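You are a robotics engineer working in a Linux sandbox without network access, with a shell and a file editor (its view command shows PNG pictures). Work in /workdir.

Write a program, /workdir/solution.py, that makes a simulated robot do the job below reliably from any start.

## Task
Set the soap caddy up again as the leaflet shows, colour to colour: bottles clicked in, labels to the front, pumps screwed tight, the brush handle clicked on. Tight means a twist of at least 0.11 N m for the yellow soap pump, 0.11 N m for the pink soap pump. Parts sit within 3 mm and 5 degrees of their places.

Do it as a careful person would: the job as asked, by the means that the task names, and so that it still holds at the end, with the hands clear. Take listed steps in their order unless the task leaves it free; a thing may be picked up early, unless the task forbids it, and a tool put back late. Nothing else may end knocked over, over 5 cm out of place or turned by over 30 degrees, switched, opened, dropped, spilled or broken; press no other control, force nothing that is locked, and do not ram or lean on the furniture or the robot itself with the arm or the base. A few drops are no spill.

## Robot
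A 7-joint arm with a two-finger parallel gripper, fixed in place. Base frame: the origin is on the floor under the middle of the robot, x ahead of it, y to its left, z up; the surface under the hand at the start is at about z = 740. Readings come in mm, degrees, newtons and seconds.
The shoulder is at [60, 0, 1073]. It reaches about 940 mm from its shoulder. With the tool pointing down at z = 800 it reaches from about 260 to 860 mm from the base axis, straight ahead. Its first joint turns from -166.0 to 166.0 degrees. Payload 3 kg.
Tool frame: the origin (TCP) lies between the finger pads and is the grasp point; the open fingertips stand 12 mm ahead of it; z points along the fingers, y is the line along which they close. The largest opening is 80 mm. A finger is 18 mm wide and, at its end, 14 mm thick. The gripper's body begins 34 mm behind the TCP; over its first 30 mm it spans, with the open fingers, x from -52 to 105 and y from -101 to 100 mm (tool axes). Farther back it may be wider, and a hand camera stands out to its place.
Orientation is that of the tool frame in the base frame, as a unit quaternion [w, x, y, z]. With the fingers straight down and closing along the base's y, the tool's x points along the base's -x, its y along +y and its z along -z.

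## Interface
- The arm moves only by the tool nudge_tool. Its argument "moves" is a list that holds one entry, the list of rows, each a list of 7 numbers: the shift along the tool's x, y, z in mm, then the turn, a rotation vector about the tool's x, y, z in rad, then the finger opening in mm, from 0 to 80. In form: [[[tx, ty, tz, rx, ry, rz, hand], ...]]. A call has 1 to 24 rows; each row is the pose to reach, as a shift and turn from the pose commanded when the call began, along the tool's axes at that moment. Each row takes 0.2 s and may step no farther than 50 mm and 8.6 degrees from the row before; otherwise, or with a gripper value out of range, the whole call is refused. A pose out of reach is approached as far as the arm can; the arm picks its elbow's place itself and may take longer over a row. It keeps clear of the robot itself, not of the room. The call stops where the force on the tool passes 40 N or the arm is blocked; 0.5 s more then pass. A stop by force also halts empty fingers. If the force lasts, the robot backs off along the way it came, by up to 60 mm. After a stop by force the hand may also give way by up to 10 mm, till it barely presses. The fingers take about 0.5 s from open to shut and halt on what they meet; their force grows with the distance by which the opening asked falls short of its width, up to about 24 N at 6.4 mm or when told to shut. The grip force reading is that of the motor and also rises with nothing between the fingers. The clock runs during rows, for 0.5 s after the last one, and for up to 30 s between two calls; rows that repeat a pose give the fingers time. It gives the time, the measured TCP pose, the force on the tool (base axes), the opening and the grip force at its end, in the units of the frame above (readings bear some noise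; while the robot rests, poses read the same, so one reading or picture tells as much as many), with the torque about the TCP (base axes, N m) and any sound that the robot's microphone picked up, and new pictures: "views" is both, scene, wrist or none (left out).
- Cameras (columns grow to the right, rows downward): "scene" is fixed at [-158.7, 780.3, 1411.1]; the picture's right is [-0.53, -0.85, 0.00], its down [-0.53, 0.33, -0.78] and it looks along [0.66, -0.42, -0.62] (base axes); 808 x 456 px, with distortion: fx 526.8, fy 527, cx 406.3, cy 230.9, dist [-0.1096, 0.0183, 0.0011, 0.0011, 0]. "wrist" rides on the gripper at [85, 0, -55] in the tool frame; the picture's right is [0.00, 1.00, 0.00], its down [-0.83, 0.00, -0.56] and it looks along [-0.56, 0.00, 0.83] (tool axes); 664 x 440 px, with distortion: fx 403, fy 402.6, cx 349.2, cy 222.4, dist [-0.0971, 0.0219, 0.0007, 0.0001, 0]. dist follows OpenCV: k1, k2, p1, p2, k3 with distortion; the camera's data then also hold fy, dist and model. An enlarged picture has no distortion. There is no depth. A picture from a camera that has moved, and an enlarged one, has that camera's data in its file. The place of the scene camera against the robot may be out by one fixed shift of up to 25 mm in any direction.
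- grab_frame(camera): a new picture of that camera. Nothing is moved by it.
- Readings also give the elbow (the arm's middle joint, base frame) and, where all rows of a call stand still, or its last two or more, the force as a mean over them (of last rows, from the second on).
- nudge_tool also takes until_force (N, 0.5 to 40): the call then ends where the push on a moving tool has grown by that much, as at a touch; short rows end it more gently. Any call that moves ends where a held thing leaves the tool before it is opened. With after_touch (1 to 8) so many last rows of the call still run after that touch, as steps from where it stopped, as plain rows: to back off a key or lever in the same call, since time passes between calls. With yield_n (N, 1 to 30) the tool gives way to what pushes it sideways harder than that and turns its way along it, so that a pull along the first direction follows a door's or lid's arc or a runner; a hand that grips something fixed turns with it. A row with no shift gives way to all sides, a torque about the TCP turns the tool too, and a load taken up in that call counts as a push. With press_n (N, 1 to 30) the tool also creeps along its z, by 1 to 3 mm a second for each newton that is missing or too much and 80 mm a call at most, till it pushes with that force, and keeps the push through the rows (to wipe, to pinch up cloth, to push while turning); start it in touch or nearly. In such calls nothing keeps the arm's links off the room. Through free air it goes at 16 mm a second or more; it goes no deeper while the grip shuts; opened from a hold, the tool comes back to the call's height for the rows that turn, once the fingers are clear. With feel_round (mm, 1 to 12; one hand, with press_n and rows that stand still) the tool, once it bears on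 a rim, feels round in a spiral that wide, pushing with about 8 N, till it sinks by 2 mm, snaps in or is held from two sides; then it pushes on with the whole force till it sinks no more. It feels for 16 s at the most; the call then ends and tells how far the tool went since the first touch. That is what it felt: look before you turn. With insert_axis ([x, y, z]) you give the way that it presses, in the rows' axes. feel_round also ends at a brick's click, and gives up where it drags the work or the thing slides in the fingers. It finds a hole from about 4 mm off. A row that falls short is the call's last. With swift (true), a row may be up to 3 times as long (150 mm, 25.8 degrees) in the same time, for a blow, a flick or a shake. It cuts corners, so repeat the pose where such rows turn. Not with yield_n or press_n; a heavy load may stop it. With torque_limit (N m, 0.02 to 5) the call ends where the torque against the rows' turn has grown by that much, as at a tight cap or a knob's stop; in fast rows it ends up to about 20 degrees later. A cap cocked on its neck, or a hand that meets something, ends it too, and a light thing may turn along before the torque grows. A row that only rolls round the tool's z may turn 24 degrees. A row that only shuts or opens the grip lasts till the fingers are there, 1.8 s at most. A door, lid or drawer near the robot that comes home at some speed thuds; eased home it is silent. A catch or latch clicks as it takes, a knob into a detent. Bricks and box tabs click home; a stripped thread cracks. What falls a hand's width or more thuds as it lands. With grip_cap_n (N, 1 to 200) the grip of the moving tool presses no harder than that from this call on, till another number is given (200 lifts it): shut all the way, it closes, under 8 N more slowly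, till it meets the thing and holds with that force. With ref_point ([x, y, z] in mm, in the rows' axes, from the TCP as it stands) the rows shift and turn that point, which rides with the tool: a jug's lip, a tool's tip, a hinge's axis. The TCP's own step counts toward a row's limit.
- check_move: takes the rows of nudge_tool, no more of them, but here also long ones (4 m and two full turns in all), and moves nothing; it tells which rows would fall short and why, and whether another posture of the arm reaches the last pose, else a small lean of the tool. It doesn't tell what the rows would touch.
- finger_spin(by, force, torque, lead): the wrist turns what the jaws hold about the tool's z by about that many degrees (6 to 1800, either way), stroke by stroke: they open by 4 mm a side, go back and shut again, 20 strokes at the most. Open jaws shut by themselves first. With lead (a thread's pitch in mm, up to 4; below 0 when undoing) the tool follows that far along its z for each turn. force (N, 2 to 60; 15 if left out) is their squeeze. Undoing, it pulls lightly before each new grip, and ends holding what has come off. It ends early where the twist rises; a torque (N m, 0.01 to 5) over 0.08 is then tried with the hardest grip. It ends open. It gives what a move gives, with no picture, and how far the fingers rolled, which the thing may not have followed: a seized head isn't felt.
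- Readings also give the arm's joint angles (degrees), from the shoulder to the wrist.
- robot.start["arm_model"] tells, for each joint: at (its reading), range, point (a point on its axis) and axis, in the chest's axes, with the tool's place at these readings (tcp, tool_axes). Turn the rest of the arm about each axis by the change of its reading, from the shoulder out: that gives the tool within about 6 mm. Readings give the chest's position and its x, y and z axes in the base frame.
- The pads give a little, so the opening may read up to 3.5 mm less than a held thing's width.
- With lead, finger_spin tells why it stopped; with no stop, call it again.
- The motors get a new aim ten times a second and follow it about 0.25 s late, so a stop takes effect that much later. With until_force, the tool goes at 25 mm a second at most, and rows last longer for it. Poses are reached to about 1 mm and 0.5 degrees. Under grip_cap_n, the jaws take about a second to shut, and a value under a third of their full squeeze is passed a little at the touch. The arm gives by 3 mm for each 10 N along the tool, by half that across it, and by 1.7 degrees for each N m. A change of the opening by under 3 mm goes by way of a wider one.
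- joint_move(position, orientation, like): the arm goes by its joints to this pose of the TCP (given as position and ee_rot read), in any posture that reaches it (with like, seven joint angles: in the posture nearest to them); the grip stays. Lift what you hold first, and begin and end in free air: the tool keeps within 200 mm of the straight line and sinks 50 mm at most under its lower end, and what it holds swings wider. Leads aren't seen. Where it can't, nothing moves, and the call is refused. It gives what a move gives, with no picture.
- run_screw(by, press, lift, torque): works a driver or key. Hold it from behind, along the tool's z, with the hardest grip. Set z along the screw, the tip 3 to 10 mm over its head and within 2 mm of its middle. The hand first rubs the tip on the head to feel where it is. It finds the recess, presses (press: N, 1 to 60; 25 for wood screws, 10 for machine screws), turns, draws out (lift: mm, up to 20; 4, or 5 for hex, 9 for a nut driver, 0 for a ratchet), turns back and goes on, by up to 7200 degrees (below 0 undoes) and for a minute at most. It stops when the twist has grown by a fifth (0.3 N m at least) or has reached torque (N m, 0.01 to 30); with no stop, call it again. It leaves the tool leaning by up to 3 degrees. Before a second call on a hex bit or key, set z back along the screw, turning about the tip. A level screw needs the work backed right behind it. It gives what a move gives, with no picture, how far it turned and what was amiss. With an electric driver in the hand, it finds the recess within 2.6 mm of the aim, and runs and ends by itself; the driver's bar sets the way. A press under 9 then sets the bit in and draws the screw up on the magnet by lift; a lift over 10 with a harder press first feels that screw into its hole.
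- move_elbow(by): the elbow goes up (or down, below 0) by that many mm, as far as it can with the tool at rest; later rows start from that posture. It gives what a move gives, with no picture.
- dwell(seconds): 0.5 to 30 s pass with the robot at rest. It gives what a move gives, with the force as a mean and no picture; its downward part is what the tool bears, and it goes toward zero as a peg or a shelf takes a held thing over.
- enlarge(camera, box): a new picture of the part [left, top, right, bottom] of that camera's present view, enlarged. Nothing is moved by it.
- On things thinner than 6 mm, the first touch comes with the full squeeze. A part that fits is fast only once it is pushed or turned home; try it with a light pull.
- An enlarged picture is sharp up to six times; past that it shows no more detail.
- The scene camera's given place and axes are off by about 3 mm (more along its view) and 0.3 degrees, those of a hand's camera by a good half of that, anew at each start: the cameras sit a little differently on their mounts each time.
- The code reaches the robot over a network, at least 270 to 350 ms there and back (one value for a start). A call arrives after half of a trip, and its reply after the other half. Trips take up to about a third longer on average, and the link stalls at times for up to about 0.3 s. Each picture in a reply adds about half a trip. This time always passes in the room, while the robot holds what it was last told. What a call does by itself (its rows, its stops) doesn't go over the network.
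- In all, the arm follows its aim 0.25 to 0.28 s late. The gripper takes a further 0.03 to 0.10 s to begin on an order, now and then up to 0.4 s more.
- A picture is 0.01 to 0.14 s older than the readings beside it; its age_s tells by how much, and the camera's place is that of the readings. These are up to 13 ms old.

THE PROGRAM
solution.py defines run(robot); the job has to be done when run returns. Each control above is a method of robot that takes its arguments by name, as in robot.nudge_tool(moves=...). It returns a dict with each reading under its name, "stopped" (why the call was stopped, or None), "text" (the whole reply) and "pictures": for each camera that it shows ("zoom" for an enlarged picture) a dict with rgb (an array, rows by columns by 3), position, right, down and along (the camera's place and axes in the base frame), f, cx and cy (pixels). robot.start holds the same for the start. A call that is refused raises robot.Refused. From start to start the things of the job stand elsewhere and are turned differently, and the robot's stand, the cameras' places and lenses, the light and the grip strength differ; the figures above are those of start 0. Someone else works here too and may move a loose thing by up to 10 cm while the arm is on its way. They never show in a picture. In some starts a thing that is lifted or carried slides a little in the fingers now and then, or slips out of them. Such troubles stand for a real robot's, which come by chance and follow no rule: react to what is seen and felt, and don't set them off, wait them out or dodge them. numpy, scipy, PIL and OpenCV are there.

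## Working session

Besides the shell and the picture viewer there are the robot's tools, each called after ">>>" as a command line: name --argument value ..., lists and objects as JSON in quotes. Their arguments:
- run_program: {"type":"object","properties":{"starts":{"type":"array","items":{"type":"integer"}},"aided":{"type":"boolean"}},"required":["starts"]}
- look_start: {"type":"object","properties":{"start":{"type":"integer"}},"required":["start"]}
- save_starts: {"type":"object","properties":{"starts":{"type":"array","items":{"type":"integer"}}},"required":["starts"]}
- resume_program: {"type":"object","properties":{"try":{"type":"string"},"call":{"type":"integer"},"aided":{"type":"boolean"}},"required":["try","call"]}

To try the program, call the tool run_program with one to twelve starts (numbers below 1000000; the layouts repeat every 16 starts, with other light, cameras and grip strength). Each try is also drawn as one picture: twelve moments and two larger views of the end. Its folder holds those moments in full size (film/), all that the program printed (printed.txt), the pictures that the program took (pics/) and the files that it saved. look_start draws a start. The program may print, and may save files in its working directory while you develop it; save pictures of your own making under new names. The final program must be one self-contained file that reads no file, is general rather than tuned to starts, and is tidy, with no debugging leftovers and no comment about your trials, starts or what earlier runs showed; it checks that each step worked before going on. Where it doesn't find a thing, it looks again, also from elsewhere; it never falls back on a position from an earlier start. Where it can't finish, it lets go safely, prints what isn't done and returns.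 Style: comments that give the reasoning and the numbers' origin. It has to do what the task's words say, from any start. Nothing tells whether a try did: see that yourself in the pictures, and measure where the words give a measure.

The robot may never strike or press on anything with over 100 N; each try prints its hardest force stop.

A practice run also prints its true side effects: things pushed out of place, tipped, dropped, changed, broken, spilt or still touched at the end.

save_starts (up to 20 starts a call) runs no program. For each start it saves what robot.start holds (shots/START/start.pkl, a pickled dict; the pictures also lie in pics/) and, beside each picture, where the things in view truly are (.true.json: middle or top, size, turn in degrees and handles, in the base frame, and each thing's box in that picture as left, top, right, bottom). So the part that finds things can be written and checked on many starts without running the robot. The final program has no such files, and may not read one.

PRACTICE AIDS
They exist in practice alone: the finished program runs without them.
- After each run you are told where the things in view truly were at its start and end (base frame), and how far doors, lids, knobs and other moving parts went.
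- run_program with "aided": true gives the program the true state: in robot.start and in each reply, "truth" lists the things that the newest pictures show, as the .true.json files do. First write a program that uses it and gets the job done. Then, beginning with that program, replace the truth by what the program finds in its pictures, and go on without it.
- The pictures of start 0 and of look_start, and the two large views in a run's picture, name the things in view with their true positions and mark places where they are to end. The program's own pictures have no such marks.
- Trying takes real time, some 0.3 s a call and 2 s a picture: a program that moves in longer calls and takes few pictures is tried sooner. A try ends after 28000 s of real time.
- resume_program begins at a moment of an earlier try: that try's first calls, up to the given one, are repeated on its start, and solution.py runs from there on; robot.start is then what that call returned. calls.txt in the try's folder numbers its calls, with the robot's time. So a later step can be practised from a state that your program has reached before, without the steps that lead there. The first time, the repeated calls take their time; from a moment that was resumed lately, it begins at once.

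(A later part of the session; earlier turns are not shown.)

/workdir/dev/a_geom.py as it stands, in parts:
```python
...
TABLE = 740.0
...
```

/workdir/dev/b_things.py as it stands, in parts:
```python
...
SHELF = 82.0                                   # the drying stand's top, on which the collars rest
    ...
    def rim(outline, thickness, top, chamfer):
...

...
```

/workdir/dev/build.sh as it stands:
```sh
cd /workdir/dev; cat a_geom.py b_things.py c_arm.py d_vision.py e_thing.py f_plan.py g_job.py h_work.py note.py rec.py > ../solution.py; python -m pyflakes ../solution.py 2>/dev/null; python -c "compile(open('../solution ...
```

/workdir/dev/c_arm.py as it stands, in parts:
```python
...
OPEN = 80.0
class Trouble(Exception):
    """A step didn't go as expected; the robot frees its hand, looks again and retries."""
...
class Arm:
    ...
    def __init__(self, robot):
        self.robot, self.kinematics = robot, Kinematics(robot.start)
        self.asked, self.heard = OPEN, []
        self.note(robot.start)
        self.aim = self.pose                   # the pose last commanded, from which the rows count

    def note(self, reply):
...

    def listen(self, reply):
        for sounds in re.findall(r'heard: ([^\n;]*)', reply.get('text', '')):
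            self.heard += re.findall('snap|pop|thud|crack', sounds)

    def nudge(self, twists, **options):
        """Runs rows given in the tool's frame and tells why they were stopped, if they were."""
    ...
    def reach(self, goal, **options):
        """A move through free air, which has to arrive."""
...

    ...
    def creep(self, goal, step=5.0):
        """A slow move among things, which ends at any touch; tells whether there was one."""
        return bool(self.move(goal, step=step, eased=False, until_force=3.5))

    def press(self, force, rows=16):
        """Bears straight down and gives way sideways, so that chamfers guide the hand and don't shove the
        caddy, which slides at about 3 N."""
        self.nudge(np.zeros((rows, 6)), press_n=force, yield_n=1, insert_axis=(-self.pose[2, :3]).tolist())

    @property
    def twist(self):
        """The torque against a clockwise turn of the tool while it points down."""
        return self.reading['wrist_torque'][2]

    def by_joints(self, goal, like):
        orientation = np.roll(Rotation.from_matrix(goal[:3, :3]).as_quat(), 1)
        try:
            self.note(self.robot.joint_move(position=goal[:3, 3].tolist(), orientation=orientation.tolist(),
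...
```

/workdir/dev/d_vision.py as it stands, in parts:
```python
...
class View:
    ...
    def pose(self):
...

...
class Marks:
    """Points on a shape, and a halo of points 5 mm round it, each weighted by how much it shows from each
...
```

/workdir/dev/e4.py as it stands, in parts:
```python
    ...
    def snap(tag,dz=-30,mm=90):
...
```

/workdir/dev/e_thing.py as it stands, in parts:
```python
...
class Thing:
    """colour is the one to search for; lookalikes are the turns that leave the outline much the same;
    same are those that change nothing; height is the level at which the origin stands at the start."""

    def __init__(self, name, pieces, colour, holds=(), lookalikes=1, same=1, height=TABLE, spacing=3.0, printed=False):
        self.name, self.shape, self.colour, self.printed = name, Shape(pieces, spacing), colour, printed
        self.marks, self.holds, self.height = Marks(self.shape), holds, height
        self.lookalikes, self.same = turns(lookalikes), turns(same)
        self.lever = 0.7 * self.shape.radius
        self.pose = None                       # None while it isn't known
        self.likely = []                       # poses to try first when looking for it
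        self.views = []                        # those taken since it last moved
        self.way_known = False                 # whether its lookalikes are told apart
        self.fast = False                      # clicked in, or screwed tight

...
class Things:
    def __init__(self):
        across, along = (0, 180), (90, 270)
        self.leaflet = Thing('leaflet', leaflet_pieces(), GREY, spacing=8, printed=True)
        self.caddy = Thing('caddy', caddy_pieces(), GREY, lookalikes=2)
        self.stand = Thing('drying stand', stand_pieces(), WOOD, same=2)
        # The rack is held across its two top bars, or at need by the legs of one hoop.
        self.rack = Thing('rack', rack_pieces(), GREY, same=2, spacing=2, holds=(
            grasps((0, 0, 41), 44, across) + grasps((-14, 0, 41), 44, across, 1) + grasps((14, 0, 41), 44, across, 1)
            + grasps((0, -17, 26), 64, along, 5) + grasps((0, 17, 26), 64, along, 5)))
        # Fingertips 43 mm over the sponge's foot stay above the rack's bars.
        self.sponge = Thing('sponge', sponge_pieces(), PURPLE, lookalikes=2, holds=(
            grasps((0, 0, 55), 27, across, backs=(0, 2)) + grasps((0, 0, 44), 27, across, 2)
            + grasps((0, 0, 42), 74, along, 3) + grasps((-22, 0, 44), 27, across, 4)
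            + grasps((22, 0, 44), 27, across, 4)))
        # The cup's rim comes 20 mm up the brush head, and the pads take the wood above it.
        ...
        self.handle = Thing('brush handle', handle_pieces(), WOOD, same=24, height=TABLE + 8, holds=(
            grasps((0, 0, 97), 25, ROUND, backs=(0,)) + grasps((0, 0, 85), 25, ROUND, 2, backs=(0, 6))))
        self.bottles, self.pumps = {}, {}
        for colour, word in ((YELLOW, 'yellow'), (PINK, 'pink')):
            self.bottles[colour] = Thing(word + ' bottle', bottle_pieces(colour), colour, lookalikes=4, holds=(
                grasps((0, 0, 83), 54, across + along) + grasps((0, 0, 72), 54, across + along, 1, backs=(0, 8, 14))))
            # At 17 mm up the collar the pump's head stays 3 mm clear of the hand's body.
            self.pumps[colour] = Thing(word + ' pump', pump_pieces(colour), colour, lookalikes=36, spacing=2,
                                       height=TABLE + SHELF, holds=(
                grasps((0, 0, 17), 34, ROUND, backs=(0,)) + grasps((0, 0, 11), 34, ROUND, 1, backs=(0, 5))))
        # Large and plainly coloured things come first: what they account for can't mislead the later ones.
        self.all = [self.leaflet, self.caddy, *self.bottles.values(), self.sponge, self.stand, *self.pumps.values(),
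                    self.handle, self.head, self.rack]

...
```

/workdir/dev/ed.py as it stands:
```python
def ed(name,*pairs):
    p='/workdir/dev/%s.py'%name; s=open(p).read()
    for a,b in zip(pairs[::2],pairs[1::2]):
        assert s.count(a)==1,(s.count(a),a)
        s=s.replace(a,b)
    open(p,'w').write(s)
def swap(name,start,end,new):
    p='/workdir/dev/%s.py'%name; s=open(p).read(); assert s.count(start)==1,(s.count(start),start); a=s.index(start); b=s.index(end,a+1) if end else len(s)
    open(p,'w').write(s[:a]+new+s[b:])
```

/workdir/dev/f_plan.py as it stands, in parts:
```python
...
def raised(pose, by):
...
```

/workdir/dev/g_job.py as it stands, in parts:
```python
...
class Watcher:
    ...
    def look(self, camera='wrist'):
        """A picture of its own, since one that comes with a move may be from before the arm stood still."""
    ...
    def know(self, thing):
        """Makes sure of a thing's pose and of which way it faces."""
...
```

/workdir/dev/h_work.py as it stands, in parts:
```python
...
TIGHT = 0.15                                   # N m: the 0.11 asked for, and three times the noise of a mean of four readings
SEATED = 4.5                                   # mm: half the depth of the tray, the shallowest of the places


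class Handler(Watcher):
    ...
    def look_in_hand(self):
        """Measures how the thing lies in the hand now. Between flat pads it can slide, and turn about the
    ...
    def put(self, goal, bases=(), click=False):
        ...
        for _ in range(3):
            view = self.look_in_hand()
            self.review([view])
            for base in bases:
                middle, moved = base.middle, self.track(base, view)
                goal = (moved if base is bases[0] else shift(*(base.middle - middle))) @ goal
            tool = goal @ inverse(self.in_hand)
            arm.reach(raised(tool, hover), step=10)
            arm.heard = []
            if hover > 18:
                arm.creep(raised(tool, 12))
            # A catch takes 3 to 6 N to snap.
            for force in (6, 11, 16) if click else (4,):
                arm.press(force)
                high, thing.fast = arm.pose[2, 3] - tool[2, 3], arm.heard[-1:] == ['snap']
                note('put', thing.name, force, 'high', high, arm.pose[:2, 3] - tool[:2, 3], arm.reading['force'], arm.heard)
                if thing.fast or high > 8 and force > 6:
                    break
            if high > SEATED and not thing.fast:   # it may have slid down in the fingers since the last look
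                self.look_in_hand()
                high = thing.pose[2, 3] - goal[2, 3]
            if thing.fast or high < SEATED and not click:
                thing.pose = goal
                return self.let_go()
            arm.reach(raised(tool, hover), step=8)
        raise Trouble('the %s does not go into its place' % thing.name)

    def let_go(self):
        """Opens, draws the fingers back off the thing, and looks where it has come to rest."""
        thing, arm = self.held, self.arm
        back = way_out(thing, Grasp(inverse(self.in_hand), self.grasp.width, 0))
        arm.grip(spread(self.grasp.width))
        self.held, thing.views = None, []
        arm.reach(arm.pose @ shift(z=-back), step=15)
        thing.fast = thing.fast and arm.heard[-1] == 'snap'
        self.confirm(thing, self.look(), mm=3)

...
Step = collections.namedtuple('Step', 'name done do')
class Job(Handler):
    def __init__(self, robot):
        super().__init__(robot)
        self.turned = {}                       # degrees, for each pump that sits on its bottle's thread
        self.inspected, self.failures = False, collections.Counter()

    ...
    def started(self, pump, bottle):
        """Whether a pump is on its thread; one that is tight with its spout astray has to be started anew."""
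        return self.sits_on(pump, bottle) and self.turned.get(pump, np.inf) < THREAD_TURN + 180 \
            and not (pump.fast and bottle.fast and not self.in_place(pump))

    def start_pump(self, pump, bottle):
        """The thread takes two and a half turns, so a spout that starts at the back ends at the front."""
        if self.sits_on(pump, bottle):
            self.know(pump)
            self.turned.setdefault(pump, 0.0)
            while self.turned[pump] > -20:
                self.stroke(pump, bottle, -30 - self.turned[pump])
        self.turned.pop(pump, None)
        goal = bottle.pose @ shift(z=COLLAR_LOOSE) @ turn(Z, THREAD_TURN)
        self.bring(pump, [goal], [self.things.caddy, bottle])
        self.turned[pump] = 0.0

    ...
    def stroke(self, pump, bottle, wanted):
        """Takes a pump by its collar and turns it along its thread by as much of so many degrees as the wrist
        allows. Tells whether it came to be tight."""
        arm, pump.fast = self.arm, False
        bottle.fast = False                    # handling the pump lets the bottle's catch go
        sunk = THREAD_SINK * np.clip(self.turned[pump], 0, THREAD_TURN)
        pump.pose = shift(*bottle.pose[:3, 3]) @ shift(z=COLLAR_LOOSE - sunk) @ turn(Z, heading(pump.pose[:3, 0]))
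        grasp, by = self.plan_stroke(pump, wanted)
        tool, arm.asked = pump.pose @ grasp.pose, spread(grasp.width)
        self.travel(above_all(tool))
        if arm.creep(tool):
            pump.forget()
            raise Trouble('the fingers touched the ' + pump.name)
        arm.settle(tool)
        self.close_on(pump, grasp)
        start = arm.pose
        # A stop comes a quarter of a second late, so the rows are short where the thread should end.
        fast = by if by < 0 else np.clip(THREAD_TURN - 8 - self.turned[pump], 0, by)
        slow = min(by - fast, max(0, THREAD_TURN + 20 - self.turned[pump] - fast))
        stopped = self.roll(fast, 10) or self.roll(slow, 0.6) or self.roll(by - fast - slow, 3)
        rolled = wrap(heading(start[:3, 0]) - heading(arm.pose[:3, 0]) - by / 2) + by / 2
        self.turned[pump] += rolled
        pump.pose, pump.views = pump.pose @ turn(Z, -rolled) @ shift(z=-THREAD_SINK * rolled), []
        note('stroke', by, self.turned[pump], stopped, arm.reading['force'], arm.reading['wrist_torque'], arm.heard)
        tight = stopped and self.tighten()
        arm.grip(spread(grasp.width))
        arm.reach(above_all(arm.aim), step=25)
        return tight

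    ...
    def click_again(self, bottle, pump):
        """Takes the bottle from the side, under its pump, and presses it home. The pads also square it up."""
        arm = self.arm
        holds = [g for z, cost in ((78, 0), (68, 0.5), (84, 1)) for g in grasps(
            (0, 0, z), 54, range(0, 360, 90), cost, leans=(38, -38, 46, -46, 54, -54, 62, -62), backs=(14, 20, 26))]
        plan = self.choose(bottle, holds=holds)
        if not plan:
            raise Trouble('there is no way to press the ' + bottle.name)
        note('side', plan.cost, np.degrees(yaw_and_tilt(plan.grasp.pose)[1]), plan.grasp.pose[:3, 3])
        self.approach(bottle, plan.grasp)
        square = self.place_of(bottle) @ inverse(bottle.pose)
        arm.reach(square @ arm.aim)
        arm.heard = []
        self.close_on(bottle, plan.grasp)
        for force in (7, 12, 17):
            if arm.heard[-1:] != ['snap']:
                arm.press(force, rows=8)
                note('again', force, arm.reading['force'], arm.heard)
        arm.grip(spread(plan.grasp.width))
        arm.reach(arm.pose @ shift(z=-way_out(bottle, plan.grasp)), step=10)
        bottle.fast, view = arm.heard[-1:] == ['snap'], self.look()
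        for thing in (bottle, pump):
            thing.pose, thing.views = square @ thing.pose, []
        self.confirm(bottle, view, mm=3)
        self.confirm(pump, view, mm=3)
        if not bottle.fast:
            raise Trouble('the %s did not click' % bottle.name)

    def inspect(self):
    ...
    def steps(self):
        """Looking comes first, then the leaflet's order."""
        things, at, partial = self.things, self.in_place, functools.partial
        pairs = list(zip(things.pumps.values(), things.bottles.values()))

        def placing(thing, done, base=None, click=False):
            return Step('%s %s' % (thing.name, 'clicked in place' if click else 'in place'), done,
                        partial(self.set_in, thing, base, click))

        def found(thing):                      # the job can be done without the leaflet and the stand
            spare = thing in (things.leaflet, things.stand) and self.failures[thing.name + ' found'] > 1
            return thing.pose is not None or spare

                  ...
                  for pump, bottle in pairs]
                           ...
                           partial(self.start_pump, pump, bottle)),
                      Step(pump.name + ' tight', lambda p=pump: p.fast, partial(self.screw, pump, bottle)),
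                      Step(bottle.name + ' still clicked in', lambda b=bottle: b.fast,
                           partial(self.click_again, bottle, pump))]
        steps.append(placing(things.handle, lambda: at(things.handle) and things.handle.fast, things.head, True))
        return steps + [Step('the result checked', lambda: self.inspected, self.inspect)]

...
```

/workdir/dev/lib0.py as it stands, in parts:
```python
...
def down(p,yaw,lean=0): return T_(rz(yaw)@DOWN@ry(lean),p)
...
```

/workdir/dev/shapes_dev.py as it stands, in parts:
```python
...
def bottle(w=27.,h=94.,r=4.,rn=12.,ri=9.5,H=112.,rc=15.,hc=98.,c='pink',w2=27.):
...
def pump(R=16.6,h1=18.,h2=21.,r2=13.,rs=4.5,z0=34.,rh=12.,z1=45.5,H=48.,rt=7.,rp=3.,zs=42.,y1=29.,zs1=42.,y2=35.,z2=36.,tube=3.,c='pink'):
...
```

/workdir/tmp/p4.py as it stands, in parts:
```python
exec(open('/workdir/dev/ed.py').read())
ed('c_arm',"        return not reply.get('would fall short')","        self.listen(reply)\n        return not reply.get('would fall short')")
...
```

```bash
cd /workdir/dev; export OMP_NUM_THREADS=1 OPENBLAS_NUM_THREADS=1
cat > ../tmp/p5.py <<'EOF'
exec(open('/workdir/dev/ed.py').read())
swap('c_arm','    def press(self','    @property','''    def press(self, force, rows=16, feel_round=None):
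        """Bears straight down. The hand gives way sideways, so that chamfers guide it and the caddy isn't
        shoved, or else feels round for the hole."""
        options = {'feel_round': feel_round} if feel_round else {'yield_n': 1}
        self.nudge(np.zeros((rows, 6)), press_n=force, insert_axis=(-self.pose[2, :3]).tolist(), **options)

    @property
    def snapped(self):
        return self.heard[-1:] == ['snap']

''')
ed('c_arm','self.asked, self.heard = OPEN, []','self.asked, self.heard, self.pops = OPEN, [], 0',
"            self.heard += re.findall('snap|pop|thud|crack', sounds)\n","            self.heard += re.findall('snap|pop', sounds)\n            self.pops += sounds.count('pop')\n")
swap('h_work','''            arm.heard = []
            if hover > 18:''','''            arm.reach(raised(tool, hover), step=8)''','''            arm.heard = []
            if hover > 18:
                arm.creep(raised(tool, 12))
            if self.seat(goal, click):
                thing.pose, thing.fast = goal, click
                return self.let_go()
''')
ed('h_work','''            arm.reach(raised(tool, hover), step=8)''','''            arm.reach(raised(arm.pose, tool[2, 3] + hover - arm.pose[2, 3]), step=8)''',
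'''    def let_go(self):''','''    def seat(self, goal, click):
        """Presses the held thing home and tells whether it is there. A catch takes 3 to 6 N to snap."""
        thing, arm = self.held, self.arm

        def on_rim():
            high = (arm.pose @ self.in_hand - goal)[2, 3]
            note('seat', thing.name, 'high', high, (arm.pose @ self.in_hand - goal)[:2, 3], arm.reading['force'], arm.heard)
            return high > thing.depth / 2 and not (click and arm.snapped)

        arm.press(6 if click else 4)
        if on_rim():                           # or so it seems, if it has slid down in the fingers
            self.look_in_hand()
            if on_rim():
                arm.press(8, feel_round=3)
        for force in (11, 16):
            if click and not arm.snapped and not on_rim():
                arm.press(force, rows=8)
        return arm.snapped if click else not on_rim()

    def let_go(self):''',"thing.fast = thing.fast and arm.heard[-1] == 'snap'","thing.fast = thing.fast and arm.snapped",
"\nSEATED = 4.5                                   # mm: half the depth of the tray, the shallowest of the places","",
"        arm, pump.fast = self.arm, False\n        bottle.fast = False                    # handling the pump lets the bottle's catch go\n",
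"        arm, pump.fast = self.arm, False\n        self.pressed.pop(bottle, None)\n",
"pump.fast and bottle.fast and not","pump.fast and bottle in self.pressed and not",
"        self.inspected, self.failures","        self.pressed = {}                      # for each bottle, the pops heard until it was last pressed home\n        self.inspected, self.failures",
'''"""Takes the bottle from the side, under its pump, and presses it home. The pads also square it up."""''',
'''"""Handling a pump makes its bottle's catch pop open, so the bottle is taken from the side, under the
        pump, and pressed home again; the pads also square it up. A catch that still holds stays silent."""''',
"            if arm.heard[-1:] != ['snap']:\n","            if not arm.snapped:\n",
"        bottle.fast, view = arm.heard[-1:] == ['snap'], self.look()\n","        if arm.snapped or not arm.heard:\n            self.pressed[bottle] = arm.pops\n        view = self.look()\n",
"""        if not bottle.fast:
            raise Trouble('the %s did not click' % bottle.name)
""","",
'''                      Step(pump.name + ' tight', lambda p=pump: p.fast, partial(self.screw, pump, bottle)),
                      Step(bottle.name + ' still clicked in', lambda b=bottle: b.fast,
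                           partial(self.click_again, bottle, pump))]
''','''                      Step(pump.name + ' tight', lambda p=pump: p.fast, partial(self.screw, pump, bottle))]
        steps += [Step(bottle.name + ' still clicked in', lambda b=bottle: self.pressed.get(b) == self.arm.pops,
                       partial(self.click_again, bottle, pump)) for pump, bottle in pairs]
''',
'''            self.know(pump)
            self.turned.setdefault(pump, 0.0)
            while self.turned[pump] > -20:
                self.stroke(pump, bottle, -30 - self.turned[pump])
''','''            while self.turned.get(pump, 0) > 0:
                self.know(pump)
                self.stroke(pump, bottle, -20 - self.turned[pump])
''')
ed('e_thing','''    same are those that change nothing; height is the level at which the origin stands at the start."""

    def __init__(self, name, pieces, colour, holds=(), lookalikes=1, same=1, height=TABLE, spacing=3.0, printed=False):
''','''    same are those that change nothing; height is the level at which the origin stands at the start;
    depth is how much higher than in its place it stands if it meets the place's rim."""

    def __init__(self, name, pieces, colour, holds=(), lookalikes=1, same=1, height=TABLE, depth=12.0, spacing=3.0,
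                 printed=False):
''','self.marks, self.holds, self.height = Marks(self.shape), holds, height','self.marks, self.holds, self.height, self.depth = Marks(self.shape), holds, height, depth',
"GREY, same=2, spacing=2, holds","GREY, same=2, depth=8, spacing=2, holds","height=TABLE + SHELF, holds","height=TABLE + SHELF, depth=5, holds")
EOF
python ../tmp/p5.py; bash build.sh
```

```text
(no output)
```

>>> run_program --starts '[4,7]' --aided true

```text
start 4: the program ran to its end; ended at 788 s after 362 calls; force stops 0; side effects: none; picture: runs/029_start4/film.png
truly, at the start (base frame, mm): soap caddy middle [452.0, 476.0, 760.0], turned -97.0 degrees; sponge rack middle [192.0, 563.0, 763.0], turned 74.0 degrees; scouring sponge middle [608.0, 196.0, 768.0], turned 24.0 degrees; brush head middle [157.0, 685.0, 763.0], turned -61.0 degrees; dish soap bottle middle [302.0, 837.0, 796.0], turned 83.0 degrees; yellow soap pump middle [620.0, 340.0, 811.0], turned -13.0 degrees; hand soap bottle middle [389.0, 736.0, 796.0], turned -150.0 degrees; pink soap pump middle [673.0, 328.0, 811.0], turned -13.0 degrees; brush handle middle [729.0, 326.0, 806.0], turned -13.0 degrees; drying stand middle [676.0, 338.0, 781.0], turned -13.0 degrees
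truly, at the end (base frame, mm): soap caddy middle [452.0, 476.0, 760.0], turned -97.0 degrees; sponge rack middle [456.0, 507.0, 777.0], turned 83.0 degrees; scouring sponge middle [457.0, 507.0, 786.0], turned -97.0 degrees; brush head middle [446.0, 426.0, 777.0], turned -94.0 degrees; dish soap bottle middle [465.0, 588.0, 810.0], turned -99.0 degrees; yellow soap pump middle [455.0, 588.0, 841.0], turned -90.0 degrees; hand soap bottle middle [439.0, 363.0, 810.0], turned -99.0 degrees; pink soap pump middle [429.0, 363.0, 841.0], turned -89.0 degrees; brush handle middle [729.0, 326.0, 806.0], turned -13.0 degrees; drying stand middle [676.0, 338.0, 781.0], turned -13.0 degrees
yellow bottle still clicked in: the pose is out of reach
yellow bottle still clicked in: the pose is out of reach
yellow bottle still clicked in: the pose is out of reach
yellow bottle still clicked in: the pose is out of reach
yellow bottle still clicked in: the pose is out of reach
yellow bottle still clicked in: the pose is out of reach
yellow bottle still clicked in: the pose is out of reach
Not done: yellow bottle still clicked in, pink bottle still clicked in, brush handle clicked in place, the result checked
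calls 362 cpu 86

start 7: the program ran to its end; ended at 380 s after 185 calls; force stops 0; side effects: none; picture: runs/029_start7/film.png
truly, at the start (base frame, mm): soap caddy middle [531.0, 301.0, 760.0], turned -26.0 degrees; sponge rack middle [501.0, 105.0, 763.0], turned -28.0 degrees; scouring sponge middle [846.0, 161.0, 768.0], turned -171.0 degrees; brush head middle [364.0, 602.0, 763.0], turned 0.0 degrees; dish soap bottle middle [286.0, 427.0, 796.0], turned -6.0 degrees; yellow soap pump middle [573.0, 134.0, 772.0], turned 84.0 degrees; hand soap bottle middle [401.0, 480.0, 796.0], turned 79.0 degrees; pink soap pump middle [733.0, 19.0, 811.0], turned -26.0 degrees; brush handle middle [787.0, 5.0, 806.0], turned -26.0 degrees; drying stand middle [737.0, 29.0, 781.0], turned -26.0 degrees
truly, at the end (base frame, mm): soap caddy middle [531.0, 301.0, 760.0], turned -26.0 degrees; sponge rack middle [501.0, 105.0, 763.0], turned -28.0 degrees; scouring sponge middle [846.0, 161.0, 768.0], turned -171.0 degrees; brush head middle [364.0, 602.0, 763.0], turned 0.0 degrees; dish soap bottle middle [286.0, 427.0, 796.0], turned -6.0 degrees; yellow soap pump middle [575.0, 133.0, 772.0], turned 83.0 degrees; hand soap bottle middle [401.0, 480.0, 796.0], turned 79.0 degrees; pink soap pump middle [733.0, 19.0, 811.0], turned -26.0 degrees; brush handle middle [787.0, 5.0, 806.0], turned -26.0 degrees; drying stand middle [737.0, 29.0, 781.0], turned -26.0 degrees
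rack in place: the rack has shifted
rack in place: the fingers closed to 0 mm on the rack
rack in place: the fingers closed to 0 mm on the rack
rack in place: the fingers closed to 0 mm on the rack
rack in place: the fingers closed to 0 mm on the rack
rack in place: the fingers closed to 0 mm on the rack
rack in place: the fingers touched something on the way to the rack
Not done: rack in place, sponge in place, brush head in place, yellow bottle clicked in place, pink bottle clicked in place, yellow pump on its bottle, yellow pump tight, pink pump on its bottle, pink pump tight, yellow bottle still clicked in, pink bottle still clicked in, brush handle clicked in place, the result checked
calls 185 cpu 59
```

```bash
cd /workdir/runs; cut -c1-150 029_start4/notes.txt | grep -v "in hand\| way \|done.*True" | head -60; cut -c1-150 029_start7/notes.txt | head -24
```

```text
[39] plan rack 0.09 tilt [0.0, 0.0] [0.0, 0.0, 41.0]
[56] track caddy [-0.21, 0.11] 0.01
[59] seat rack high -2.19 [0.51, 0.21] [-0.7, -0.4, 3.6] []
[59] seat rack high -2.19 [0.51, 0.21] [-0.7, -0.4, 3.6] []
[62] plan sponge 2.88 tilt [0.0, 0.0] [0.0, -0.0, 57.0]
[80] track caddy [-0.03, 0.0] 0.05
[80] track rack [0.07, -0.15] 0.47
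[83] seat sponge high -0.96 [1.01, 0.98] [0.3, -0.7, 5.7] []
[83] seat sponge high -0.96 [1.01, 0.98] [0.3, -0.7, 5.7] []
[86] plan brush head 2.53 tilt [0.0, 0.0] [-0.0, 0.0, 36.0]
[104] track caddy [0.08, -0.31] 0.01
[107] seat brush head high 0.50 [0.17, -0.21] [1.0, 0.0, 4.0] []
[107] seat brush head high 0.50 [0.17, -0.21] [1.0, 0.0, 4.0] []
[130] seat yellow bottle high -1.26 [-0.95, 0.09] [1.8, -0.8, 2.8] []
[130] seat yellow bottle high -1.26 [-0.95, 0.09] [1.8, -0.8, 2.8] []
[133] plan yellow bottle 0.43 tilt [0.0, 0.0] [0.0, 0.0, 83.0]
[151] track caddy [-0.06, 0.37] 0.16
[154] seat yellow bottle high 0.53 [0.6, 0.16] [0.0, -1.7, 3.8] ['snap']
[171] plan pink bottle 1.01 tilt [0.0, -10.0] [0.0, 0.0, 83.0]
[188] track caddy [0.28, -0.13] 0.15
[191] seat pink bottle high 0.35 [-0.2, 0.56] [-1.5, -0.7, 3.3] ['snap']
[194] plan yellow pump 1.70 tilt [0.0, 0.0] [0.0, 0.0, 17.0]
[210] track yellow bottle [-0.93, -0.43] 0.91
[213] seat yellow pump high -0.60 [0.07, 0.38] [0.9, 0.8, 2.7] ['pop']
[213] seat yellow pump high -0.60 [0.07, 0.38] [0.9, 0.8, 2.7] ['pop']
[223] stroke 240.00 240.01 False [0.6, -0.4, 0.5] [-0.01, 0.0, -0.01] ['pop']
[231] stroke 180.00 420.11 False [0.6, -0.6, 0.3] [-0.01, -0.01, -0.03] ['pop']
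[239] stroke 180.00 600.22 False [0.1, -1.7, 3.4] [0.0, -0.02, 0.07] ['pop']
[247] stroke 180.00 780.33 False [-0.5, -0.2, 0.8] [0.03, -0.02, 0.0] ['pop']
[255] stroke 139.67 891.68 True [1.0, 0.6, 0.5] [0.02, -0.02, -0.02] ['pop']
[256] tighten [0.06]
[257] tighten [0.13]
[261] tighten [0.17, 0.14, 0.15, 0.13]
[265] tighten [0.17, 0.17, 0.16, 0.17]
[268] track yellow bottle [0.73, 0.13] 0.35
[268] tight 0.12 [1.08, 7.66]
[273] plan pink pump 1.75 tilt [0.0, 0.0] [0.0, 0.0, 17.0]
[288] track caddy [-0.22, -0.27] 0.10
[288] track pink bottle [0.3, 0.19] 0.38
[291] seat pink pump high 0.14 [-0.05, 0.5] [-1.3, -1.2, 5.2] ['pop']
[291] seat pink pump high 0.14 [-0.05, 0.5] [-1.3, -1.2, 5.2] ['pop']
[301] stroke 255.00 254.63 False [-1.1, 2.2, -0.6] [0.07, -0.05, -0.02] ['pop']
[309] stroke 180.00 435.15 False [-0.9, 0.6, 0.3] [-0.15, 0.04, 0.03] ['pop']
[317] stroke 180.00 615.46 False [-1.1, 0.5, -0.2] [-0.03, 0.03, -0.01] ['pop']
[325] stroke 180.00 795.56 False [-1.4, 1.4, 2.1] [-0.05, 0.13, 0.01] ['pop']
[333] stroke 124.44 891.84 True [-1.0, 1.2, 0.1] [-0.05, 0.04, 0.04] ['pop']
[334] tighten [0.11]
[338] tighten [0.17, 0.14, 0.12, 0.12]
[340] tighten [0.14, 0.11]
[344] tighten [0.18, 0.15, 0.15, 0.14]
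[347] track pink bottle [0.29, 0.3] 1.17
[347] tight -0.16 [1.08, 8.19]
[347] side 5.99 [0.0, -38.0] [0.0, 16.01, 98.49]
[348] PRINT yellow bottle still clicked in: the pose is out of reach
[349] done yellow bottle still clicked in False
[349] side 5.99 [0.0, -38.0] [0.0, 16.01, 98.49]
[350] PRINT yellow bottle still clicked in: the pose is out of reach
[351] done yellow bottle still clicked in False
[351] side 5.99 [0.0, -38.0] [0.0, 16.01, 98.49]
[352] PRINT yellow bottle still clicked in: the pose is out of reach
[38] done the table looked over True
[38] way rack inf
[38] plan rack 0.00 tilt [0.0, 0.0] [0.0, 0.0, 41.0]
[46] PRINT rack in place: the rack has shifted
[49] done rack in place False
[49] plan rack 0.00 tilt [0.0, 0.0] [0.0, 0.0, 41.0]
[58] PRINT rack in place: the fingers closed to 0 mm on the rack
[62] done rack in place False
[71] done rack found True
[71] way rack inf
[71] plan rack 0.02 tilt [0.0, 0.0] [0.0, 0.0, 41.0]
[82] PRINT rack in place: the fingers closed to 0 mm on the rack
[86] done rack in place False
[96] done rack found True
[96] way rack inf
[96] plan rack 0.05 tilt [0.0, 0.0] [0.0, 0.0, 41.0]
[108] PRINT rack in place: the fingers closed to 0 mm on the rack
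[112] done rack in place False
[122] done rack found True
[122] way rack inf
[122] plan rack 0.06 tilt [0.0, 0.0] [0.0, 0.0, 41.0]
[133] PRINT rack in place: the fingers closed to 0 mm on the rack
[137] done rack in place False
[147] done rack found True
```

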